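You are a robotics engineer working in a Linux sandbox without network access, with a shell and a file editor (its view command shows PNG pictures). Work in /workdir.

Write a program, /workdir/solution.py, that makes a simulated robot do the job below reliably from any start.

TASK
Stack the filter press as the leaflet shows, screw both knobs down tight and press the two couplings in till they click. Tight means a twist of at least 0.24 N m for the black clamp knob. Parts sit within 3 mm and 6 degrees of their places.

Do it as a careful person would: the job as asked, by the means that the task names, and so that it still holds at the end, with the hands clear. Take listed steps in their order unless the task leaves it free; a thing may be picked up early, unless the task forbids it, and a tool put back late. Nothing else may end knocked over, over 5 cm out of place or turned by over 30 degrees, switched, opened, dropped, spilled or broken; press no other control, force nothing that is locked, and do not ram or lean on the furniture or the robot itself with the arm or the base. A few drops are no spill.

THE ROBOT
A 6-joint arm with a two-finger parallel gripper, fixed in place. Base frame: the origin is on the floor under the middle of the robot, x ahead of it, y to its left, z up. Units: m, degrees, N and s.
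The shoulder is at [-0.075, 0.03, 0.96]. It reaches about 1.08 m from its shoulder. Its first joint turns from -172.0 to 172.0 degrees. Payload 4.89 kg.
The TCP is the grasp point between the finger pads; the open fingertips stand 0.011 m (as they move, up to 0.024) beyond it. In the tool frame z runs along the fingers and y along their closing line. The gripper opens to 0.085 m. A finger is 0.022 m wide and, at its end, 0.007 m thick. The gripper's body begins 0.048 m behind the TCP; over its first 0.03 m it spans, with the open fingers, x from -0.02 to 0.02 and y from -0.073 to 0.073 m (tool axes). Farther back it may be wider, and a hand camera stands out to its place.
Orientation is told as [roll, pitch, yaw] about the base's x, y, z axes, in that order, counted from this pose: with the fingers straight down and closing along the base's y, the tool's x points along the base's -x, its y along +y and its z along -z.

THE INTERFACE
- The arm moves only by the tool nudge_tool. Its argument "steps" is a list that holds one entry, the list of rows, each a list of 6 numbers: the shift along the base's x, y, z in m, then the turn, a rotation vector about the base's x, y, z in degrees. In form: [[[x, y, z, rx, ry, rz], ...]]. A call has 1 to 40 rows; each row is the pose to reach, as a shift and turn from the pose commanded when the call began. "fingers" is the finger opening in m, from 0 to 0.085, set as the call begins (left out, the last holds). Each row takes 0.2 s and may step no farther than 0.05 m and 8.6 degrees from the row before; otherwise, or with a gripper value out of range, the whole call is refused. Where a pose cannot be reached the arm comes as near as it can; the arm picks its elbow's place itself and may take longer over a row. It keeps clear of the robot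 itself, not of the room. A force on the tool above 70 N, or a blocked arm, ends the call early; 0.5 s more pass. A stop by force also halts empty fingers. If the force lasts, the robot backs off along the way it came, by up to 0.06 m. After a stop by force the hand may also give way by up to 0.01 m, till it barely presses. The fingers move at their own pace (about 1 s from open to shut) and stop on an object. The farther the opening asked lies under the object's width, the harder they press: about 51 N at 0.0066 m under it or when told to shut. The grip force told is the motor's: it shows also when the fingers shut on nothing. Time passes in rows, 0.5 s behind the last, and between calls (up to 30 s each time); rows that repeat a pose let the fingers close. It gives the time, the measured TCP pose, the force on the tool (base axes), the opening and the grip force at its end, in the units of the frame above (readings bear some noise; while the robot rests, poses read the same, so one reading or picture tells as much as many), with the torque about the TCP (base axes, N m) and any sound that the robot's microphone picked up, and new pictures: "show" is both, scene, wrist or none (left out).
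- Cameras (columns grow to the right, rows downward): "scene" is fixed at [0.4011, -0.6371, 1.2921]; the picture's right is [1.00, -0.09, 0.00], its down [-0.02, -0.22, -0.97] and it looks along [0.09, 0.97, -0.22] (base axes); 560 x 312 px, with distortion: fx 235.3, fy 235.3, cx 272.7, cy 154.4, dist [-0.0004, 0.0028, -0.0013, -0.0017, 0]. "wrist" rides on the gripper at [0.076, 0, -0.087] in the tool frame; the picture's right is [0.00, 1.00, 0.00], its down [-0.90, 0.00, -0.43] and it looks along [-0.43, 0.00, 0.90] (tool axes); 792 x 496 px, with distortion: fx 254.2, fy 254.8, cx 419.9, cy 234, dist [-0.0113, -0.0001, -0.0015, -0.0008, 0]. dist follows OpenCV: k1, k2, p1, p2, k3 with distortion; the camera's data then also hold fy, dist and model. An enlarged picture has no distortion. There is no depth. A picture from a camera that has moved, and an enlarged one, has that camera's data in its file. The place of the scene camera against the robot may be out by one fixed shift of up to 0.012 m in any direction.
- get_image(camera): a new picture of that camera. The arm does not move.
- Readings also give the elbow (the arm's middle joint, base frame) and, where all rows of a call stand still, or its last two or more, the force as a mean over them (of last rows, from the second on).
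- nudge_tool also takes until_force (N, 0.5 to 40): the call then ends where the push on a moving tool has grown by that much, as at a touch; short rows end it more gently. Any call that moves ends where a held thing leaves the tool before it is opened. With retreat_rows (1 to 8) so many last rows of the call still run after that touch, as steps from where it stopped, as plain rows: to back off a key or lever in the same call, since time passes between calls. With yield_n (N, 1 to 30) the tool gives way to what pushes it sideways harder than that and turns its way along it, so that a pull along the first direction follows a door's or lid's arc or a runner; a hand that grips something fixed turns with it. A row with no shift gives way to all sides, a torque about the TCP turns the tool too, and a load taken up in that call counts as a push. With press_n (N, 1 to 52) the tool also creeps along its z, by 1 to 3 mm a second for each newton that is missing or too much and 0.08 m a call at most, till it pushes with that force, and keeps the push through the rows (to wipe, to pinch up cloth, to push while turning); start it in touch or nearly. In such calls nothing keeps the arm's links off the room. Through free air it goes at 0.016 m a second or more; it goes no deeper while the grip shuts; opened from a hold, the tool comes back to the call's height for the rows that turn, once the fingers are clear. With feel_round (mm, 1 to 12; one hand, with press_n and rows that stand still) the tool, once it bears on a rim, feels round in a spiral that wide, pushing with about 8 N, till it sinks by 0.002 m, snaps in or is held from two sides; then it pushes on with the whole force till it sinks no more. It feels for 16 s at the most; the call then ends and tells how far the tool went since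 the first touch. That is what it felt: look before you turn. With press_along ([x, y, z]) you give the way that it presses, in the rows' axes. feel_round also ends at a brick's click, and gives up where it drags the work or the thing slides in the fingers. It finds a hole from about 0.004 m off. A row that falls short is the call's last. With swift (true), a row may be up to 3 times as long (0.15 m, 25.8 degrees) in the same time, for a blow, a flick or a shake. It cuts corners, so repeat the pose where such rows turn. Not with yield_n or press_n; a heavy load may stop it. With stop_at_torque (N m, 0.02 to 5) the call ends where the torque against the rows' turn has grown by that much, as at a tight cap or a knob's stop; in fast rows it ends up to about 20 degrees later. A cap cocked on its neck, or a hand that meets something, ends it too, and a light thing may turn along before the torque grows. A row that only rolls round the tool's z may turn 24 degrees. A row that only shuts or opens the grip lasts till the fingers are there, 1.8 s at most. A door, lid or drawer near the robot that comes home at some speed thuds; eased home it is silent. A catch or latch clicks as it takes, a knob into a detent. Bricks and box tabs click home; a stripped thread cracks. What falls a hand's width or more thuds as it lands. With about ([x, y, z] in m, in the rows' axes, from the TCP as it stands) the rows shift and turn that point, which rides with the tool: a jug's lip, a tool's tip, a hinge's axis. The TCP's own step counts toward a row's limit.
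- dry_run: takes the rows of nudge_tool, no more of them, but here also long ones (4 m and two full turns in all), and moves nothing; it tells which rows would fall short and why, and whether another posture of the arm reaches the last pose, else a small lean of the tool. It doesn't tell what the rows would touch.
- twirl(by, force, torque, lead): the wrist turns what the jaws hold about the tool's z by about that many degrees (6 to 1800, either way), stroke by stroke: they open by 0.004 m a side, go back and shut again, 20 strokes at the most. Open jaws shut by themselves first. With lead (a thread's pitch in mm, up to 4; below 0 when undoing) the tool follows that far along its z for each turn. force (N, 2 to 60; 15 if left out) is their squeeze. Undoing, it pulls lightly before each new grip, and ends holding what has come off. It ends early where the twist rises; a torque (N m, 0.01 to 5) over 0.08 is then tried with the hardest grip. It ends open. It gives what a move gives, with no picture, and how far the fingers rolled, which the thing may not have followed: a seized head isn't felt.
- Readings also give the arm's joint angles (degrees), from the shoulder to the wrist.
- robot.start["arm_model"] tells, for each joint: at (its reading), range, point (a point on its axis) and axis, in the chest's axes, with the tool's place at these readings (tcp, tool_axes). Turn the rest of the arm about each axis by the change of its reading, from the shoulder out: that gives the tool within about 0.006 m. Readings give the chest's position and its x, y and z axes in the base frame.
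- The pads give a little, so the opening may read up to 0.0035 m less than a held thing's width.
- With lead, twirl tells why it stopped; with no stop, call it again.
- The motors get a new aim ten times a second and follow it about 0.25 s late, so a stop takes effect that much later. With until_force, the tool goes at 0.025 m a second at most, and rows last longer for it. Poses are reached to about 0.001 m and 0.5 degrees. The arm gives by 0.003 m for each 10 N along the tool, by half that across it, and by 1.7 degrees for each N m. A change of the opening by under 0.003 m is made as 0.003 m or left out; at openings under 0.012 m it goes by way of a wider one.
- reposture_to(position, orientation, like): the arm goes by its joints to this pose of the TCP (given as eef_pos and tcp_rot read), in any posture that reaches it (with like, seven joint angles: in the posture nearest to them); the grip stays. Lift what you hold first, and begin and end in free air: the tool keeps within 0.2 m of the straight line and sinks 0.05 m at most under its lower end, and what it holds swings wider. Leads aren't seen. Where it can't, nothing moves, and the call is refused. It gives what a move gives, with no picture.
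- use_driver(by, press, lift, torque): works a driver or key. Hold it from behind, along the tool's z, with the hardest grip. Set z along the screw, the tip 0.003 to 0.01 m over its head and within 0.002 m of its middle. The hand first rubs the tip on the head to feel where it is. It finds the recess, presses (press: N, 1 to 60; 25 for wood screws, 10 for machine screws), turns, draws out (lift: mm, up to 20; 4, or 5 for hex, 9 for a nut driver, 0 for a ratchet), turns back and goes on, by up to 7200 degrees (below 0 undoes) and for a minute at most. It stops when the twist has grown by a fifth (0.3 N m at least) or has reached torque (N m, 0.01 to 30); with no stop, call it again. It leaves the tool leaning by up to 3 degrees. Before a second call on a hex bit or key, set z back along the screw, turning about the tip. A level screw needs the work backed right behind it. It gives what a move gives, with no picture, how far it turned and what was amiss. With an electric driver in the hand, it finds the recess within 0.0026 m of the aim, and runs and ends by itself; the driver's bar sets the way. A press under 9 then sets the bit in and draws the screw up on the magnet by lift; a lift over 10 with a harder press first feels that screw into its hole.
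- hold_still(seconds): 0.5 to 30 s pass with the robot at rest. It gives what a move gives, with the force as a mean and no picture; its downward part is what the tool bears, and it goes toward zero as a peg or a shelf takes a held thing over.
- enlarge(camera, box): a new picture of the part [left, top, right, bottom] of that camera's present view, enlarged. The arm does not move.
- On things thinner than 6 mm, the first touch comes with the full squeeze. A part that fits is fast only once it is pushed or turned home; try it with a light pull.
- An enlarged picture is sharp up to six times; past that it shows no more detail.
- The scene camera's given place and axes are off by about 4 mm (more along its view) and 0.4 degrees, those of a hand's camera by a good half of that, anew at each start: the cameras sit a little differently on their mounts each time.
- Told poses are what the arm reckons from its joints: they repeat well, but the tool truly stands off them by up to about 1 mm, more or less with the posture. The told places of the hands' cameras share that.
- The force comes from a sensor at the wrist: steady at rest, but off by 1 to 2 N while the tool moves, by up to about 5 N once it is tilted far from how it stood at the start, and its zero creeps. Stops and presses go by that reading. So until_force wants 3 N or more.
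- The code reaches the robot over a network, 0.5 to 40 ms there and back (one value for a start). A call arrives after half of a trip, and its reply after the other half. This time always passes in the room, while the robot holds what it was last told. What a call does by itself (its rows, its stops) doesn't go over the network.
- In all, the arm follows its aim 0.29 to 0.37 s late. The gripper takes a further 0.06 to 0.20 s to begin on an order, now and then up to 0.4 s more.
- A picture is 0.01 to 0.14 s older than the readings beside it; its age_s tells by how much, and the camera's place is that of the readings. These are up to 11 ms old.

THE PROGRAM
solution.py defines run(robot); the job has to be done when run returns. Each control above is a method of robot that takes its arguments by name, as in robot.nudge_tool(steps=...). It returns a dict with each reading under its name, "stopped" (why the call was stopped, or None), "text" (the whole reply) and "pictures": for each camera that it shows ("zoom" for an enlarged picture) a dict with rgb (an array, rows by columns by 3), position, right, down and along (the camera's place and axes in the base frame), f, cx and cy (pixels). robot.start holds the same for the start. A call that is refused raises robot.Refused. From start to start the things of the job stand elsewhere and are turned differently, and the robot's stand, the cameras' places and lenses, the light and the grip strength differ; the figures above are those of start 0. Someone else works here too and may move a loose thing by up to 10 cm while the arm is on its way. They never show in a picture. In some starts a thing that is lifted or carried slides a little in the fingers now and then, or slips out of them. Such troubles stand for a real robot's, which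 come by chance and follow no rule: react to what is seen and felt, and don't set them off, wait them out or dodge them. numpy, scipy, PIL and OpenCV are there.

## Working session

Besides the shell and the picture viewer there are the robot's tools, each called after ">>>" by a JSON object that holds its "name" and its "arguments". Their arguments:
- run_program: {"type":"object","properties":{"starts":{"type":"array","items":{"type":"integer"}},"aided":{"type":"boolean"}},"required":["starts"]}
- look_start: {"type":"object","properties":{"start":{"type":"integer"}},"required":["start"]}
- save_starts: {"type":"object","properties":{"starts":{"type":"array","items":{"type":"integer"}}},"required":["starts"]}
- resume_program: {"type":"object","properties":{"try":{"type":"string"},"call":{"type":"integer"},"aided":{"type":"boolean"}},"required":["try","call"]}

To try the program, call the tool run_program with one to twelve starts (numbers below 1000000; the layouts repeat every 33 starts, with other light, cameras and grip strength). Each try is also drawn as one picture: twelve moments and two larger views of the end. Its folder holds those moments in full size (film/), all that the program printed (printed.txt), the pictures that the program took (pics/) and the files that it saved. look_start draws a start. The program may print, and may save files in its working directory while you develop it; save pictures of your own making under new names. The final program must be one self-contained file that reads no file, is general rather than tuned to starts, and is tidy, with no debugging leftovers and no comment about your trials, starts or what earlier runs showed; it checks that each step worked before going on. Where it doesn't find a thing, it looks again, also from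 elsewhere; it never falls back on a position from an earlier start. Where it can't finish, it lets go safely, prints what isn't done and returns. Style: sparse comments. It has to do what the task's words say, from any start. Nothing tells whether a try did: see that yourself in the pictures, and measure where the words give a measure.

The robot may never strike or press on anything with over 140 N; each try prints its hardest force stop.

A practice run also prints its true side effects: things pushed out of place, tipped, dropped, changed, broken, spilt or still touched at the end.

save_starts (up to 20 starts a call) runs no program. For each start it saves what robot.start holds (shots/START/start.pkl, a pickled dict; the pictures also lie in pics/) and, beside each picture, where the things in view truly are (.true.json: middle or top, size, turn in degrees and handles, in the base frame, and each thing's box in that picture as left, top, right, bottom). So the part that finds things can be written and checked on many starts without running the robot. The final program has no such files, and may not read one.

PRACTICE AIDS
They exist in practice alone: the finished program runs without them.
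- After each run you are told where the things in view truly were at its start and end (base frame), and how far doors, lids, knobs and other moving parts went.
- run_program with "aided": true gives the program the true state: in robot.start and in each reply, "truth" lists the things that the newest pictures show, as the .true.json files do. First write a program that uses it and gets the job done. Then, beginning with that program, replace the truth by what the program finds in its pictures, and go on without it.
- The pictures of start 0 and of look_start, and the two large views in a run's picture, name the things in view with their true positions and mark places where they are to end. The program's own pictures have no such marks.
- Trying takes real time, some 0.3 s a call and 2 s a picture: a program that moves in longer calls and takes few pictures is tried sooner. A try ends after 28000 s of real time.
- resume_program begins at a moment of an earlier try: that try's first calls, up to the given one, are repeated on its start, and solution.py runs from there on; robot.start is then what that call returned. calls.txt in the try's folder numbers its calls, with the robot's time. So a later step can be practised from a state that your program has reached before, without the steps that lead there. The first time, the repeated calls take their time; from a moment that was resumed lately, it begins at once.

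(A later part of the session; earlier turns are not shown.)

```bash
cd /workdir; ls; ls src tmp; cat build.sh; wc -l src/*
```

```text
build.sh
lib0.py
pics
runs
shots
solution.py
src
start0
tmp
src:
a_geometry.py
b_parts.py
c_vision.py
d_arm.py
e_plan.py

tmp:
S.py
anchors.py
arm.py
cal.py
cal2.py
cal3.py
cmp.py
col.py
core.py
data.py
hand.py
kin.py
leaf.py
leaf2.py
leaffit.py
leafs.pkl
m.png
m2.npy
meas.py
mont.py
mounts.pkl
mt.py
o1
o2
scene1.pkl
scene3.pkl
stat.py
stat2.py
survey_solution.py
t1.py
t2.py
t3.py
t4.py
t5.py
t6.py
topmap.py
v.py
#!/bin/bash
# build.sh [extra file appended for practice]
cd /workdir; cat src/*.py $1 > solution.py; python3 -c "import ast;ast.parse(open('solution.py').read())"
  127 src/a_geometry.py
  115 src/b_parts.py
  239 src/c_vision.py
  162 src/d_arm.py
  190 src/e_plan.py
  833 total
```

```bash
cd /workdir; cat src/a_geometry.py src/b_parts.py
```

```text
"""Assembles the filter press: the stack, two sleeves, two knobs and two couplings."""
from dataclasses import dataclass
from functools import lru_cache
from itertools import islice, product

import cv2
import numpy as np
from scipy import ndimage
from scipy.spatial.transform import Rotation

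MM = 1e-3
DEG = np.pi / 180
UP = np.array([0.0, 0.0, 1.0])
inv, norm = np.linalg.inv, np.linalg.norm


class Trouble(Exception):
    """A step went wrong; it may be tried again."""


# ---------------------------------------------------------------- geometry

def heading(angle):
    return np.array([np.cos(angle), np.sin(angle), 0.0])


def bearing(vector):
    return np.arctan2(vector[1], vector[0])


def wrap(angle, period=2 * np.pi):
    return (angle + period / 2) % period - period / 2


def frame(origin=(0, 0, 0), turn=(0, 0, 0)):
    pose = np.eye(4)
    pose[:3, :3] = cv2.Rodrigues(np.array(turn, float))[0]
    pose[:3, 3] = origin
    return pose


def turn_between(a, b):
    return Rotation.from_matrix(b[:3, :3] @ a[:3, :3].T).as_rotvec()


def nudged(pose, shift=(0, 0, 0), turn=(0, 0, 0)):
    """The pose shifted and turned about its own origin, in base axes."""
    return frame(pose[:3, 3] + shift, turn) @ frame(-pose[:3, 3]) @ pose


def apply(pose, points):
    return np.asarray(points) @ pose[:3, :3].T + pose[:3, 3]


def tool_pose(position, azimuth, lean=0.0):
    """The camera stands out towards azimuth; the fingers lean that way from straight down."""
    return frame(position, azimuth * UP) @ frame(turn=(0, -lean, 0)) @ np.diag([1.0, -1, -1, 1])


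def circle(radius, x=0, y=0, corners=32):
    angle = np.arange(corners) * 2 * np.pi / corners
    return np.c_[x + radius * np.cos(angle), y + radius * np.sin(angle)]


def rectangle(x0, x1, y0, y1):
    return np.array([[x0, y0], [x1, y0], [x1, y1], [x0, y1]], float)


def hull(outline):
    return outline[cv2.convexHull(np.float32(outline), returnPoints=False)[:, 0]]


def trace(outline, height, step):
    """Evenly spaced points and tangents along a closed outline."""
    sides = np.roll(outline, -1, 0) - outline
    lengths = norm(sides, axis=1)
    ends = np.cumsum(lengths)
    count = max(12, int(ends[-1] / step))
    way = (np.arange(count) + 0.5) * ends[-1] / count
    side = np.searchsorted(ends, way)
    tangents = sides[side] / lengths[side, None]
    points = outline[side] + (way - ends[side] + lengths[side])[:, None] * tangents
    return np.c_[points, np.full(count, height)], np.c_[tangents, np.zeros(count)]


class Solid:
    """Prisms (outline, bottom, top) along z with flat marks (outline, height) on them, in mm."""

    def __init__(self, prisms, marks=(), step=2.0):
        self.step = step * MM
        self.prisms, self.faces = [], []
        for outline, bottom, top in prisms:
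            corners = hull(outline) * MM
            sides = np.roll(corners, -1, 0) - corners
            normals = np.c_[sides[:, 1], -sides[:, 0]] / norm(sides, axis=1)[:, None]
            walls = np.c_[normals, np.zeros(len(sides)), -(normals * corners).sum(1)]
            self.prisms.append((corners, bottom * MM, top * MM))
            self.faces.append(np.r_[walls, [[0, 0, -1, bottom * MM], [0, 0, 1, -top * MM]]])
        rims = [(outline, z) for outline, *ends in prisms for z in ends] + list(marks)
        self.rims = [trace(outline * MM, z * MM, self.step) for outline, z in rims]
        self.cloud = np.vstack([points for points, _ in self.rims])

    def hides(self, points, eye):
        hidden = np.zeros(len(points), bool)
        for faces in self.faces:
            a = points @ faces[:, :3].T + faces[:, 3] + 0.2 * MM
            b = faces[:, :3] @ eye + faces[:, 3] + 0.2 * MM
            crossing = a / np.where(a == b, 1e-12, a - b)
            enter = np.where(a > 0, np.where(b > 0, 2, crossing), 0).max(1)
            leave = np.where((a <= 0) & (b > 0), crossing, 1).min(1)
            hidden |= enter < leave
        return hidden

    def edges(self, eye):
        """Points and tangents of the edges that show from eye."""
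        pieces = list(self.rims)
        for (corners, bottom, top), faces in zip(self.prisms, self.faces):
            facing = faces[:-2, :3] @ eye + faces[:-2, 3] > 0
            heights = np.arange(bottom + self.step / 2, top, self.step)
            upright = np.tile(UP, (len(heights), 1))
            for corner in corners[facing != np.roll(facing, 1)]:
                pieces.append((np.r_[corner, 0] + heights[:, None] * UP, upright))
        points, tangents = map(np.vstack, zip(*pieces))
        shown = ~self.hides(points, eye)
        return points[shown], tangents[shown]


# ---------------------------------------------------------------- the parts

# Bounds on log red/green, log blue/green and log green, each less that of the bench top.
COLOURS = {
    'bench': ((-0.07, -0.07, -1.2), (0.07, 0.07, 0.6)),
    'blue': ((-2.0, 0.33, -2.0), (0.15, 2.0, 1.0)),
    'yellow': ((0.08, -4.0, -1.0), (0.6, -0.55, 1.0)),
    'brown': ((0.27, -0.52, -1.0), (0.62, -0.16, 0.6)),
    'red': ((0.55, -0.3, -3.0), (4.0, 0.5, 0.5)),
    'pink': ((0.26, -0.15, -3.0), (4.0, 0.4, 1.0)),
    'green': ((-3.0, -1.5, -2.0), (-0.14, -0.14, 0.6)),
    'white': ((0.05, -0.02, -0.2), (0.25, 0.22, 2.0)),
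    'steel': ((0.05, -0.02, -0.7), (0.25, 0.22, 2.0)),
    'black': ((0.06, -0.03, -4.0), (0.26, 0.22, -0.25)),
}
ROD_Y, ROD_TOP, PLATEN_TOP, SOCKET_X, SOCKET_TOP = 45, 154, 36, -60, 32
PLATE = hull(np.r_[rectangle(-20, 20, -28, 28), circle(11, ROD_Y), circle(11, -ROD_Y)])
STAR = circle(1, corners=24) * np.tile([[18.0], [15.6]], (12, 1))


@dataclass(eq=False)
class Kind:
    name: str
    form: str
    solid: Solid
    probes: list     # (colour, points) that tell it from its look-alikes
    rests: list      # ways to lie on the bench: pose, height of its outline, range of its turn
    height: float = 0.0
    width: float = 0.0


def spots(outline, z):
    return np.c_[outline, np.full(len(outline), z)] * MM


def lying(radius, length):
    pose = frame((-length / 2 * MM, 0, radius * MM), (0, 90 * DEG, 0))
    return [(frame(turn=yaw * UP) @ pose, radius * MM, 180 * DEG) for yaw in (0, np.pi)]


def plate(name, colour, height, middle=None, rings=()):
    holes = [circle(4.8, ROD_Y), circle(4.8, -ROD_Y)] + [circle(r) for r in rings]
    solid = Solid([(PLATE, 0, height)], [(hole, height) for hole in holes], 2.5)
    face = np.r_[circle(4, 31, corners=6), circle(4, -31, corners=6)]
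    probes = [(colour, spots(face, height))]
    if middle:
        probes.append((middle, spots(circle(10.5, corners=8), height)))
    rests = [(frame(), height * MM, 180 * DEG)]
    return Kind(name, 'plate', solid, probes, rests, height * MM, 56 * MM)


def coupling(name, colour):
    solid = Solid([(circle(4.5), 0, 12), (circle(8.5), 12, 30), (circle(4.4), 30, 46)], step=1.2)
    axis = np.outer([17, 21, 25], UP) * MM
    probes = [(colour, axis), (colour, np.outer([36, 39, 42], UP) * MM)]
    return Kind(name, 'coupling', solid, probes, lying(8.5, 42), 46 * MM, 17 * MM)


def press_solid():
    rods = [(circle(4, 0, side * ROD_Y), PLATEN_TOP, ROD_TOP) for side in (1, -1)]
    return Solid([(rectangle(-74.5, 50, -84, 84), 0, 12), (PLATE[:, ::-1], 12, PLATEN_TOP),
                  (circle(10.5, SOCKET_X), 12, SOCKET_TOP), *rods],
                 [(circle(3.85), PLATEN_TOP), (circle(5.6, SOCKET_X), SOCKET_TOP)], 3.0)


BLUE = plate('blue plate', 'blue', 10)
YELLOW = plate('yellow frame', 'yellow', 10, rings=[22])
WHITE_PAD = plate('white pad', 'white', 4, 'white')
BLACK_PAD = plate('black pad', 'black', 4, 'black')
BROWN_PAD = plate('brown pad', 'brown', 4, 'brown')
HEAD = plate('head plate', 'steel', 14, 'pink', rings=[5, 12])
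SLEEVE = Kind('sleeve', 'sleeve', Solid([(circle(9), 0, 22)], [(circle(4.4), 22)], 1.2),
              [('white', spots(circle(6.7, corners=8), 22))],
              [(frame(), 22 * MM, 1 * DEG)], 22 * MM, 18 * MM)
KNOB = Kind('knob', 'knob', Solid([(circle(10), 0, 7), (STAR, 7, 21)], [(circle(4.5), 21)], 1.5),
            [('black', spots(circle(10, corners=8), 21))],
            [(frame(), 21 * MM, 30 * DEG)], 21 * MM, 35 * MM)
GREEN = coupling('green coupling', 'green')
RED = coupling('red coupling', 'red')
PRESS = Kind('press', 'press', press_solid(),
             [('steel', spots(np.r_[circle(12, -40, 60, 6), circle(12, -40, -60, 6)], 12))],
             [(frame(), 12 * MM, 180 * DEG)], width=120 * MM)
LEAFLET = Kind('leaflet', 'leaflet', Solid([(rectangle(0, 300, -210, 210), 0, 3)], step=10),
               [('steel', spots(rectangle(8, 110, -195, 195), 3))],
               [(frame((0, 0, 2 * MM), (0, -60 * DEG, 0)), 3 * MM, 120 * DEG)], width=420 * MM)

STACK = [BLUE, WHITE_PAD, YELLOW, BLUE, BLACK_PAD, YELLOW, BLUE, BROWN_PAD, YELLOW, HEAD]
RECIPE = STACK + [SLEEVE, SLEEVE, KNOB, KNOB, GREEN, RED]


@dataclass(eq=False)
class Thing:
    kind: Kind
    pose: np.ndarray
    quality: float = 0.0

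    @property
    def cloud(self):
        return apply(self.pose, self.kind.solid.cloud)

    @property
    def middle(self):
        return apply(self.pose, self.kind.height / 2 * UP)

    def same_as(self, other, tolerance):
        if norm(self.middle - other.middle) > tolerance:
            return False
        gaps = norm(self.cloud[::8, None] - other.cloud, axis=2).min(1)
        return gaps.max() < tolerance + self.kind.solid.step / 2

    def hides(self, points, eye):
        back = inv(self.pose)
        return self.kind.solid.hides(apply(back, points), apply(back, eye))
```

```bash
cd /workdir; cat src/c_vision.py
```

```text
# ---------------------------------------------------------------- vision

def fingertip(opening):
    """How far the fingertips stand beyond the TCP."""
    return np.sqrt(0.0575 ** 2 - (opening / 2 - 0.0055) ** 2) - 0.033


class View:
    """A picture of the hand camera; mount corrects the camera's told place."""

    def __init__(self, picture, tool, opening, mount):
        self.tool, self.opening = tool, opening
        self.focal = np.array([picture['f'], picture.get('fy', picture['f'])])
        self.centre = np.array([picture['cx'], picture['cy']]) - 0.5
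        self.distortion = picture.get('dist', np.zeros(5))
        u, _, vt = np.linalg.svd(np.c_[picture['right'], picture['down'], picture['along']])
        self.told = frame(picture['position'])
        self.told[:3, :3] = u @ vt
        self.remount(mount)
        self.image = cv2.GaussianBlur(np.float32(picture['rgb']), (0, 0), 0.8)
        self.size = np.array(self.image.shape[1::-1])
        self.tone = self.bench_tone()

    def remount(self, mount):
        self.camera = self.told @ mount
        self.eye = self.camera[:3, 3]

    @staticmethod
    def tones(rgb):
        red, green, blue = np.moveaxis(np.log(rgb + 4), -1, 0)
        return np.stack([red - green, blue - green, green], -1)

    def bench_tone(self):
        """The bench top is the largest pale green area."""
        tones = self.tones(cv2.blur(self.image, (4, 4))[:self.size[1] * 6 // 10:4, ::4]).reshape(-1, 3)
        pale = tones[(np.abs(tones[:, :2] + 0.1) < 0.2).all(1) & (tones[:, 2] > 3.8)]
        if len(pale) < 100:
            return np.median(tones, 0)
        tone = np.median(pale[np.argsort(pale[:, 0] + pale[:, 1])[:len(pale) // 6]], 0)
        for _ in range(4):
            distance = norm(pale[:, :2] - tone[:2], axis=1)
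            tone = np.median(pale[distance <= max(0.05, distance.min())], 0)
        return tone

    def project(self, points):
        local = (points - self.eye) @ self.camera[:3, :3]
        depth = np.maximum(local[..., 2], 0.01)
        x, y = np.clip(local[..., 0] / depth, -2, 2), np.clip(local[..., 1] / depth, -2, 2)
        k1, k2, p1, p2, k3 = self.distortion
        r2 = x * x + y * y
        k = 1 + r2 * (k1 + r2 * (k2 + r2 * k3))
        bent = [x * k + 2 * p1 * x * y + p2 * (r2 + 2 * x * x),
                y * k + 2 * p2 * x * y + p1 * (r2 + 2 * y * y)]
        return np.stack(bent, -1) * self.focal + self.centre

    def sees(self, points, blockers=()):
        pixels = self.project(points)
        seen = ((pixels > 3) & (pixels < self.size - 4)).all(-1)
        seen &= (points - self.eye) @ self.camera[:3, 2] > 0.03
        back, tip = inv(self.tool), fingertip(self.opening)
        eye, local = apply(back, self.eye), apply(back, points)
        for x in (12 * MM, 0, -12 * MM):
            part = (eye[0] - x) / np.maximum(eye[0] - local[..., 0], 1e-6)
            y, z = (eye[i] + part * (local[..., i] - eye[i]) for i in (1, 2))
            beside = np.abs(y) - self.opening / 2
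            finger = (beside > -1 * MM) & (beside < 16 * MM + 0.8 * (tip - z)) & (z < tip + 2 * MM)
            seen &= ~((part < 1) & (finger | (z < -30 * MM)))
        for blocker in blockers:
            seen[seen] = ~blocker.hides(points[seen], self.eye)
        return seen

    def sample(self, pixels):
        grid = np.float32(pixels).reshape(-1, pixels.shape[-2], 2)
        colours = cv2.remap(self.image, grid, None, cv2.INTER_LINEAR, None, cv2.BORDER_REPLICATE)
        return colours.reshape(*pixels.shape[:-1], 3)

    def is_colour(self, colour, points):
        tones = self.tones(self.sample(self.project(points))) - self.tone
        low, high = COLOURS[colour]
        return ((tones > low) & (tones < high)).all(-1)

    def edge_offsets(self, points, tangents, reach):
        """How far the nearest edge lies from each point, and the way in which that counts."""
        pixels = self.project(points)
        slopes = np.stack([self.project(points + axis) - pixels for axis in np.eye(3) * 1e-5], -1)
        along = np.einsum('nij,nj->ni', slopes, tangents)
        along /= norm(along, axis=1)[:, None] + 1e-12
        across = along[:, ::-1] * [1, -1]
        way = np.einsum('nij,ni->nj', slopes, across) / 1e-5
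        scale = norm(way, axis=1) + 1e-9
        span = np.clip(reach * np.median(scale), 1.5, 30)
        steps = np.arange(-int(2 * span) - 3, int(2 * span) + 4) / 2
        line = pixels[:, None] + steps[:, None] * across[:, None]
        profile = sum(self.sample(line + k * along[:, None]) for k in (-1.2, 0, 1.2)) / 3
        slope = norm(profile[:, 2:] - profile[:, :-2], axis=2)
        before, here, after, steps = slope[:, :-2], slope[:, 1:-1], slope[:, 2:], steps[2:-2]
        merit = np.sqrt(here) * np.exp(-(steps / span) ** 2)
        merit *= (here >= after) & (here > before) & (here > 4)
        best = np.arange(len(points)), merit.argmax(1)
        bend = np.minimum(before[best] - 2 * here[best] + after[best], -1e-6)
        offsets = steps[best[1]] + 0.25 * (before[best] - after[best]) / bend
        noise = np.hypot(0.15 * MM, 0.45 / scale)
        return np.where(merit[best] > 0, offsets / scale, 1.0), way / scale[:, None], noise


FLAT = np.array([20 * MM, 20 * MM, 0, 0, 0, 20 * DEG])
LEVEL = np.array([20 * MM, 20 * MM, 10 * MM, 0, 0, 20 * DEG])
FREE = np.array([5 * MM, 5 * MM, 5 * MM, 4 * DEG, 4 * DEG, 5 * DEG])


def fit(thing, views, slack, reach=3 * MM, blockers=(), mount=None):
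    """Moves the thing's edges onto those in the views; a given mount is adjusted with it."""
    pose, total = thing.pose, np.zeros(12)
    slack = np.r_[slack, np.repeat([6 * MM, 0.6 * DEG], 3) * (mount is not None)]
    free = slack > 0
    for reach in np.geomspace(reach, 0.8 * MM, 4 + 2 * int(reach > 5 * MM)):
        rows, offsets, noises = [], [], []
        for view in views:
            points, tangents = thing.kind.solid.edges(apply(inv(pose), view.eye))
            points, tangents = apply(pose, points), tangents @ pose[:3, :3].T
            seen = view.sees(points, blockers)
            if seen.sum() < 0.25 * len(seen):
                continue
            points, axes = points[seen], view.camera[:3, :3]
            offset, way, noise = view.edge_offsets(points, tangents[seen], reach)
            rows.append(np.c_[way, np.cross(points - pose[:3, 3], way),
                              -way @ axes, -np.cross(points - view.eye, way) @ axes])
            offsets.append(offset)
            noises.append(noise)
        if not rows:
            return Thing(thing.kind, thing.pose)
        noise = np.concatenate(noises)
        rows, offset = np.vstack(rows)[:, free] / noise[:, None], np.concatenate(offsets) / noise
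        prior, change = 9 / slack[free] ** 2, np.zeros(12)
        for i in range(7):
            width = np.maximum(1.5, reach * 0.7 ** i / noise)
            weighted = rows.T / (1 + ((offset - rows @ change[free]) / width) ** 2) ** 2
            change[free] = np.linalg.solve(weighted @ rows + np.diag(prior),
                                           weighted @ offset - prior * total[free])
        total += change
        pose = nudged(pose, change[:3], change[3:6])
        if mount is not None:
            mount[:] = mount @ frame(change[6:9], change[9:])
            for view in views:
                view.remount(mount)
    return Thing(thing.kind, pose, np.mean(np.abs(offset - rows @ change[free]) < 1.8))


def coloured_right(thing, views, blockers=()):
    for colour, points in thing.kind.probes:
        points = apply(thing.pose, points)
        votes = np.concatenate([view.is_colour(colour, points)[view.sees(points, blockers)]
                                for view in views])
        if len(votes) < len(points) / 2 or votes.mean() < 0.55:
            return False
    return True


def level_grid(low, high, level, cell):
    x, y = np.meshgrid(np.arange(low[0], high[0], cell), np.arange(low[1], high[1], cell),
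                       indexing='ij')
    return np.stack([x, y, np.full(x.shape, level)], -1)


def patches(view, kind, centre, half, level, blockers):
    """The areas near centre that have the kind's colour and are not too broad for it."""
    grid = level_grid(centre - half, centre + half, level, 3 * MM)
    mask = np.uint8(view.is_colour(kind.probes[0][0], grid))
    broad = np.ones((int(2.2 * kind.width / (3 * MM)) | 1,) * 2)
    mask = cv2.morphologyEx(mask, cv2.MORPH_TOPHAT, broad, borderValue=0)
    mask = ndimage.binary_opening(mask, np.ones((2, 2)))
    mask &= norm(grid - view.eye, axis=-1) < 2.6 * (view.eye[2] - level)
    mask[mask] = view.sees(grid[mask], blockers)
    labels, _ = ndimage.label(mask, np.ones((3, 3)))
    areas = [grid[box][labels[box] == i + 1] for i, box in enumerate(ndimage.find_objects(labels))]
    return [area for area in areas if len(area) * (3 * MM) ** 2 > 0.1 * kind.width ** 2]


def edge_field(view, grid):
    """The direction of edges as a doubled angle, so that their sign does not count."""
    image = view.sample(view.project(grid))
    field = ((cv2.Sobel(image, -1, 0, 1) + 1j * cv2.Sobel(image, -1, 1, 0)) ** 2).sum(-1)
    field *= view.sees(grid) / (np.abs(field) + 60 ** 2)
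    return cv2.GaussianBlur(np.float32(np.dstack([field.real, field.imag])), (0, 0), 0.8)


def search(view, kind, centre, half, floor, blockers=()):
    """Likely poses of a kind near centre: its outline is slid over the areas of its colour."""
    found = []
    for rest, level, span in kind.rests:
        points, tangents = kind.solid.edges(apply(inv(rest), 3 * UP))
        points, tangents = apply(rest, points), tangents @ rest[:3, :3].T
        near = (np.abs(points[:, 2] - level - 4 * MM) < 5 * MM) & (np.abs(tangents[:, 2]) < 0.5)
        radius = norm(points[near, :2], axis=1).max()
        cell = np.clip(radius / 22, 1 * MM, 3.5 * MM)
        margin = int(radius / cell) + 2
        yaws = bearing(centre) + np.arange(-span / 2, span / 2, 2.4 * cell / radius)
        templates = np.zeros((len(yaws), 2 * margin + 1, 2 * margin + 1, 2), np.float32)
        for template, yaw in zip(templates, yaws):
            at = np.round(apply(frame(turn=yaw * UP), points[near])[:, :2] / cell).astype(int)
            twice = 2 * (bearing(tangents[near].T) + yaw)
            np.add.at(template, tuple(at.T + margin), -np.c_[np.cos(twice), np.sin(twice)] / len(at))
        for area in patches(view, kind, centre, half, floor + level, blockers):
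            border = (margin + 6) * cell
            grid = level_grid(area.min(0) - border, area.max(0) + border, floor + level, cell)
            field = edge_field(view, grid)
            scores = [cv2.matchTemplate(field, template, cv2.TM_CCORR) for template in templates]
            best, turn = np.max(scores, 0), np.argmax(scores, 0)
            peaks = (best == ndimage.maximum_filter(best, max(5, margin // 2))) & (best > 0.14)
            for i, j in np.argwhere(peaks):
                place = grid[i + margin, j + margin] - level * UP
                found.append(Thing(kind, frame(place, yaws[turn[i, j]] * UP) @ rest, best[i, j]))
    found.sort(key=lambda thing: -thing.quality)
    return list(islice((thing for thing in found if coloured_right(thing, [view], blockers)), 6))


def recognise(kind, count, views, centre, half, floor, blockers=(), lifts=(0, 13 * MM)):
    """Up to count things of a kind near centre, on the floor or lifted off it."""
    guesses = [(guess, view.eye) for view in views
               for guess in search(view, kind, centre, half, floor + np.mean(lifts), blockers)]
    tried, found = [], []
    for guess, eye in sorted(guesses, key=lambda pair: -pair[0].quality):
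        ray = guess.middle - eye
        for lift in lifts:
            start = Thing(kind, nudged(guess.pose, ray / ray[2] * (lift - np.mean(lifts))))
            if any(start.same_as(other, 3 * MM) for other in tried):
                continue
            thing = fit(start, views, LEVEL, 4 * MM + 2 * kind.solid.step, blockers)
            tried += [start, thing]
            resting = -5 * MM < thing.cloud[:, 2].min() - floor < max(lifts) + 5 * MM
            if thing.quality > 0.55 and resting and coloured_right(thing, views, blockers):
                rivals = [old for old in found if norm(old.middle - thing.middle) < 0.9 * kind.width]
                if all(old.quality < thing.quality for old in rivals):
                    found = [old for old in found if old not in rivals] + [thing]
        if sum(thing.quality > 0.82 for thing in found) >= count:
            break
    return sorted(found, key=lambda thing: -thing.quality)[:count]
```

```bash
cd /workdir; cat src/d_arm.py src/e_plan.py
```

```text
# ---------------------------------------------------------------- the arm

def box_skin(low, high, step):
    axes = [np.linspace(a, b, int(np.ceil(abs(b - a) / step)) + 1) for a, b in zip(low, high)]
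    points = np.stack(np.meshgrid(*axes, indexing='ij'), -1).reshape(-1, 3)
    return points[((points == low) | (points == high)).any(1)]


@lru_cache(maxsize=None)
def hand_cloud(opening):
    """Points on the hand in tool axes; opening in whole mm."""
    side, tip = opening / 2, fingertip(opening * MM) / MM
    half = np.r_[box_skin((-11, side, tip - 7), (11, side + 7.5, tip), 4),
                 box_skin((-11, side, tip - 40), (11, side + 14, tip - 7), 5),
                 box_skin((-20, side, -60), (20, side + 33, tip - 40), 7),
                 box_skin((-21, 0, -102), (21, 64 + opening / 7, -50), 7)]
    barrel = [spots(circle(41, corners=36), z) / MM for z in range(-210, -99, 10)]
    camera = box_skin((38, -18, -125), (103, 18, -78), 7)
    counterweight = box_skin((-57, -22, -122), (-28, 22, -81), 7)
    return np.vstack([half, half * [1, -1, 1], camera, counterweight, *barrel]) * MM


BOWL = np.vstack([spots(circle(50 * np.sin(a), corners=n), -50 * np.cos(a))
                  for a, n in ((0, 1), (0.45, 6), (0.9, 12), (1.45, 16))])


class Arm:
    LOW = np.array([-165, -11, 9, -60, 15, -172]) * DEG
    HIGH = np.array([165, 108, 158, 265, 165, 172]) * DEG

    def __init__(self, robot):
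        model = robot.start['arm_model']
        point, axis = np.array(model['point']), np.array(model['axis'])
        self.robot, self.reply, self.mount = robot, robot.start, frame()
        self.hub = np.array(robot.start['chest position']) + point[0]
        self.upper = norm(np.cross(point[3] - point[1], axis[1]))
        self.fore = norm(np.cross(point[4] - point[3], axis[1]))
        self.side = (point[5] - point[0]) @ axis[1]
        self.wrist = abs((point[6] - point[5]) @ axis[5])
        self.hand = (model['tcp'] - point[5]) @ axis[6]
        self.aim = self.pose

    @property
    def pose(self):
        turn = Rotation.from_euler('xyz', self.reply['tcp_rot'], degrees=True).as_rotvec()
        return frame(self.reply['eef_pos'], turn) @ np.diag([-1.0, 1, -1, 1])

    @property
    def opening(self):
        return self.reply['opening']

    @property
    def force(self):
        return np.array(self.reply['ft_force'])

    def joints(self, pose):
        x, y, z, position = pose[:3].T
        w = position - self.hand * z - self.hub
        swing = bearing(w) - np.arcsin(min(1, self.side / norm(w[:2])))
        out, across = heading(swing), heading(swing + np.pi / 2)
        link = np.cross(z, across)
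        link /= norm(link) + 1e-12
        v = w - self.wrist * link
        bend = ((v @ out) ** 2 + v[2] ** 2 - self.upper ** 2 - self.fore ** 2)
        elbow = np.arccos(np.clip(bend / (2 * self.upper * self.fore), -1, 1))
        shoulder = np.arctan2(v @ out, v[2]) - np.arctan2(self.fore * np.sin(elbow),
                                                          self.upper + self.fore * np.cos(elbow))
        return np.array([swing, shoulder, elbow, shoulder + elbow + np.arctan2(link[2], link @ out),
                         np.arccos(z @ across), np.arctan2(link @ y, -link @ x)])

    def reaches(self, pose):
        joints = self.joints(pose)
        return (joints > self.LOW).all() and (joints < self.HIGH).all()

    def links(self, joints):
        """The tool's pose and points along the forearm and wrist."""
        out, across = heading(joints[0]), heading(joints[0] + np.pi / 2)
        pitches = np.cumsum([joints[1], joints[2], np.pi / 2 - joints[3]])
        upper, fore, link = (np.sin(a) * out + np.cos(a) * UP for a in pitches)
        z = np.cos(joints[4]) * across + np.sin(joints[4]) * np.cross(across, link)
        x = frame(turn=joints[5] * z)[:3, :3] @ -link
        first = self.hub + self.upper * upper + self.fore * fore
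        second = first + self.side * across
        third = second + self.wrist * link
        pose = np.eye(4)
        pose[:3] = np.c_[x, np.cross(z, x), z, third + self.hand * z]
        spans = [(first - 0.25 * fore, first, 14), (first - 0.02 * across, second, 9),
                 (second - 0.02 * link, third, 7), (third - 0.02 * z, third + 0.04 * z, 4)]
        return pose, np.vstack([np.linspace(*span) for span in spans])

    def body(self, pose, opening):
        bones = self.links(self.joints(pose))[1]
        return np.r_[apply(pose, hand_cloud(round(opening / MM))),
                     (bones[:, None] + BOWL).reshape(-1, 3)]

    def sweep(self, start, goal, step=0.03):
        """The poses passed when every joint turns evenly."""
        a, b = self.joints(start), self.joints(goal)
        count = int(norm(goal[:3, 3] - start[:3, 3]) / step + np.abs(b - a).max() / (12 * DEG)) + 1
        while True:
            poses = [self.links(q)[0] for q in np.linspace(a, b, count + 1)]
            worst = max(max(norm(q[:3, 3] - p[:3, 3]) / step, norm(turn_between(p, q)) / (7.5 * DEG))
                        for p, q in zip(poses, poses[1:]))
            if worst <= 1:
                return poses[1:]
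            count = int(count * worst) + 1

    def send(self, poses, **options):
        """Moves through the poses; tells whether a touch that was asked for ended the move."""
        poses = list(poses) + poses[-1:]
        while poses:
            turns = [turn_between(self.aim, pose) / DEG for pose in poses[:40]]
            count = next((i for i, turn in enumerate(turns) if norm(turn) > 160), len(turns))
            rows = [[*(pose[:3, 3] - self.aim[:3, 3]).tolist(), *turn.tolist()]
                    for pose, turn in zip(poses[:count], turns)]
            self.reply = self.robot.nudge_tool(steps=[rows], **options)
            self.aim, poses = poses[count - 1], poses[count:]
            stopped = self.reply['stopped']
            short = 'out of reach' in self.reply['text']
            if stopped or short or 'press_n' in options:
                self.aim = self.pose
            if stopped and 'as much as was asked' in stopped:
                return True
            if stopped or short:
                raise Trouble(stopped or 'a pose was out of reach')
        return False

    def line(self, goal, step=0.03, **options):
        shift, turn = goal[:3, 3] - self.aim[:3, 3], turn_between(self.aim, goal)
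        count = int(max(norm(shift) / step, norm(turn) / (7.5 * DEG))) + 1
        parts = np.arange(1, count + 1) / count
        return self.send([nudged(self.aim, t * shift, t * turn) for t in parts], **options)

    def rise(self, height, step=0.03, **options):
        return self.line(nudged(self.aim, height * UP), step, **options)

    def steer(self, goal, step=0.03, **options):
        """Goes to goal, making up for how far the tool stands off its aim."""
        pose = self.pose
        aim = nudged(self.aim, goal[:3, 3] - pose[:3, 3], turn_between(pose, goal))
        return self.line(aim, step, **options)

    def fingers(self, opening):
        self.send([self.aim] * 3, fingers=float(opening))

    def look(self):
        picture = self.robot.get_image(camera='wrist')['pictures']['wrist']
        return View(picture, self.pose, self.opening, self.mount)

    def zoom(self, view, points):
        """An enlarged picture of these points, or the view itself if that gains little."""
        pixels = np.clip(view.project(points), 0, view.size)
        scale = max(1 / 5.5, 1.15 * (np.ptp(pixels, axis=0) / view.size).max())
        if scale > 0.8:
            return view
        middle, size = (pixels.min(0) + pixels.max(0)) / 2, scale * view.size
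        corner = np.clip(middle - size / 2, 0, view.size - size)
        box = np.round(np.r_[corner, corner + size]).astype(int).tolist()
        picture = self.robot.enlarge(camera='wrist', box=box)['pictures']['zoom']
        return View(picture, self.pose, self.opening, self.mount)


# ---------------------------------------------------------------- room to move

class Ground:
    """A height map of all that stands on the bench and is not a known thing."""
    CELL = 2 * MM

    def __init__(self, views, things, centre, floor, hub):
        self.low, self.floor = centre[:2] - 0.7, floor
        coarse = level_grid(self.low + 2 * MM, self.low + 1.4, floor, 3 * self.CELL)
        heights = np.full(coarse.shape[:2], 0.45, np.float32)
        for height in np.arange(0, 0.16, 0.012):
            for view in views:
                open_ = heights > height
                points = coarse[open_] + height * UP
                if len(points):
                    free = view.sees(points) & view.is_colour('bench', points[:, None])[:, 0]
                    heights[open_] = np.where(free, height, heights[open_])
        heights = np.minimum(heights, np.maximum(0.02, 2 * norm((coarse - hub)[..., :2], axis=-1) - 0.9))
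        self.heights = np.kron(cv2.medianBlur(np.float32(heights), 3), np.ones((3, 3), np.float32))
        for thing in things:
            cloud = thing.cloud
            margin = 14 * MM + min(cloud[:, 2].max() - floor, 20 * MM)
            near = np.zeros(self.heights.shape, np.uint8)
            self.fill(near, cloud, 1)
            near = cv2.dilate(near, self.disc(margin)) > 0
            under = max(0, cloud[:, 2].min() - floor - 6 * MM)
            self.heights[near] = np.minimum(self.heights[near], under)

    def cells(self, points):
        cells = np.round((points[..., :2] - self.low) / self.CELL).astype(int)
        return tuple(np.clip(cells, 0, len(self.heights) - 1).T)

    def disc(self, radius):
        return cv2.getStructuringElement(cv2.MORPH_ELLIPSE, (2 * round(radius / self.CELL) + 1,) * 2)

    def fill(self, image, points, value):
        corners = hull(16 * (points[:, 1::-1] - self.low[::-1]) / self.CELL)
        cv2.fillConvexPoly(image, np.int32(np.round(corners)), value, shift=4)


class Room:
    """The ground with known things on it, widened by several margins."""
    MARGINS = (14 * MM, 8 * MM, 4 * MM, 2 * MM)

    def __init__(self, ground, things):
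        self.ground, self.heights = ground, ground.heights.copy()
        for thing in things:
            axis = thing.pose[:3, 2]
            for corners, bottom, top in thing.kind.solid.prisms:
                points = apply(thing.pose, np.r_[spots(corners / MM, bottom / MM),
                                                 spots(corners / MM, top / MM)])
                inside = np.zeros(self.heights.shape, np.uint8)
                ground.fill(inside, points, 1)
                cells = np.nonzero(inside)
                height = np.full(len(cells[0]), points[:, 2].max())
                if axis[2] > 0.2:
                    offsets = np.c_[cells] * ground.CELL + ground.low - points[-1, :2]
                    height = np.minimum(height, points[-1, 2] - offsets @ axis[:2] / axis[2])
                self.heights[cells] = np.maximum(self.heights[cells], height - ground.floor)
        self.layers = [ground.floor - 3 * MM
                       + cv2.dilate(self.heights + (self.heights > 0) * np.float32(3 * MM + margin / 2),
                                    ground.disc(margin)) for margin in self.MARGINS]

    def clearance(self, points):
        cells = self.ground.cells(points)
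        return next((margin for margin, layer in zip(self.MARGINS, self.layers)
                     if (points[:, 2] > layer[cells]).all()), 0.0)

    def open_places(self, radius):
        free = cv2.distanceTransform(np.uint8(self.heights < 3 * MM), cv2.DIST_L2, 5)
        cells = np.argwhere(free[::12, ::12] * self.ground.CELL > radius) * 12
        return np.c_[cells * self.ground.CELL + self.ground.low, np.full(len(cells), self.ground.floor)]


def lifted(arm, pose, level):
    """The way from a pose up to a level: straight up as far as that goes, then drawing in."""
    way = [pose]
    while way[0][2, 3] < level - 1 * MM:
        higher = nudged(way[0], min(0.02, level - way[0][2, 3]) * UP)
        if not arm.reaches(higher):
            break
        way[0] = higher
    outward = heading(bearing(pose[:3, 3] - arm.hub))
    outward *= np.sign(0.7 - norm((pose[:3, 3] - arm.hub)[:2]))
    for shift in np.arange(0.02, 0.2, 0.02) if way[0][2, 3] < level - 1 * MM else ():
        drawn_in = nudged(pose, (level - pose[2, 3]) * UP + shift * outward)
        if arm.reaches(drawn_in):
            return way + [drawn_in]
    return way


def plan_route(arm, room, start, goal, opening, load):
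    """The lowest clear way across, from straight above start to straight above goal."""
    lowest = max(start[2, 3], goal[2, 3])
    levels = np.r_[lowest, np.arange(lowest + 0.03, room.ground.floor + 0.42, 0.03)]
    for margin, level in product((14 * MM, 8 * MM, 2 * MM), levels):
        stations = lifted(arm, start, level) + lifted(arm, goal, level)[::-1]
        legs = (arm.sweep(a, b, 0.008) for a, b in zip(stations, stations[1:]))
        if all(room.clearance(np.r_[arm.body(pose, opening), apply(pose, load)]) >= margin
               for leg in legs for pose in leg):
            return stations
    raise Trouble('there is no clear way for the arm')


# ---------------------------------------------------------------- grasps

@dataclass
class Grasp:
    pose: np.ndarray
    width: float
    opening: float
    direct: bool     # the part can go into the press as it is then held
    cost: float


def holds(thing):
    """Ways to take a thing: point, azimuth, width, height over its underside, direct lean, cost."""
    kind, middle = thing.kind, thing.middle
    if abs(thing.pose[2, 2]) < 0.5:
        axis = bearing(thing.pose[:3, 2])
        body = apply(thing.pose, 0.54 * kind.height * UP)
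        yield body, axis + np.pi, kind.width, 1.5 * MM, 45 * DEG, 0
        yield middle, axis, kind.width, 1.5 * MM, None, 0
        for side in (-90 * DEG, 90 * DEG):
            yield middle, axis + side, kind.height, 1.5 * MM, None, 4
    elif kind.form == 'plate':
        depth = 1.5 * MM if kind.height > 5 * MM else -1 * MM
        for axis in bearing(thing.pose[:3, 0]) + np.array([0, np.pi]):
            yield middle, axis, kind.width, depth, 0.0, 0
            for side in (-1, 1):
                yield middle, axis + side * 31.2 * DEG, 68.6 * MM, depth, None, 2.5
                if kind is YELLOW:
                    end = middle + 38 * MM * heading(axis)
                    yield end, axis + side * 90 * DEG, 36 * MM, depth, None, 5
    else:
        step = 30 * DEG if kind is KNOB else 15 * DEG
        for azimuth in bearing(thing.pose[:3, 0]) + np.arange(15 * DEG, 374 * DEG, step):
            yield middle, azimuth, kind.width, 8 * MM, 0.0, 0


def plan_grasp(arm, room, thing, direct_only=False):
    """The best grasp that the arm reaches without touching anything else, or None."""
    underside, options = thing.cloud[:, 2].min(), []
    for point, azimuth, width, height, direct_lean, cost in holds(thing):
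        tip = fingertip(width)
        for lean in np.array([0, 8, -8, 16, -16, 24, -24, 31, 38, 45, 52]) * DEG:
            direct = direct_lean is not None and abs(lean - direct_lean) < DEG
            back = tip - 11 * MM * min(1, abs(np.tan(lean)))
            position = point - back * np.sin(lean) * heading(azimuth)
            position[2] = underside + height + tip * np.cos(lean) + 11 * MM * abs(np.sin(lean))
            pose = tool_pose(position, azimuth, lean)
            if (direct or not direct_only) and arm.reaches(pose) and arm.reaches(nudged(pose, 0.05 * UP)):
                _, _, elbow, _, _, roll = arm.joints(pose)
                strain = abs(lean) / (15 * DEG) + abs(roll) / 8 + max(0, 25 * DEG - elbow) * 5
                for gap, squeeze in ((16 * MM, 0), (8 * MM, 2)):
                    options.append(Grasp(pose, width, min(width + gap, 0.085), direct,
                                         cost + squeeze + strain + 12 * (not direct)))
    best = None
    for grasp in sorted(options, key=lambda grasp: grasp.cost):
        if best and best.cost <= grasp.cost:
            break
        clearance = room.clearance(arm.body(grasp.pose, grasp.opening))
        if clearance:
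            grasp.cost += 0.03 / clearance - 2
            if best is None or grasp.cost < best.cost:
                best = grasp
    return best


def plan_rest(arm, room, kind, grip, opening, near):
    """Where to set a held part down so that it can be taken again directly."""
    rest = kind.rests[0][0]
    options = []
    for place in room.open_places(norm(apply(rest, kind.solid.cloud)[:, :2], axis=1).max() + 0.035):
        radius = norm((place - arm.hub)[:2])
        if 0.48 < radius < 0.86:
            options.append((norm(place - near[:3, 3]) + 2 * max(0, radius - 0.78), *place))
    for _, *place in sorted(options)[:120]:
        poses = [frame(place, yaw * UP) @ rest for yaw in np.arange(0, 360, 20) * DEG]
        for pose in sorted(poses, key=lambda pose: norm(turn_between(near, pose @ inv(grip)))):
            tool = pose @ inv(grip)
            if (arm.reaches(tool) and arm.reaches(nudged(tool, 0.05 * UP))
                    and abs(arm.joints(tool)[5]) < 165 * DEG
                    and room.clearance(arm.body(nudged(tool, 2 * MM * UP), opening)) >= 14 * MM):
                again = plan_grasp(arm, room, Thing(kind, pose), direct_only=True)
                if again and again.cost < 4:
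                    return pose
    raise Trouble(f'there is no free place for the {kind.name}')
```

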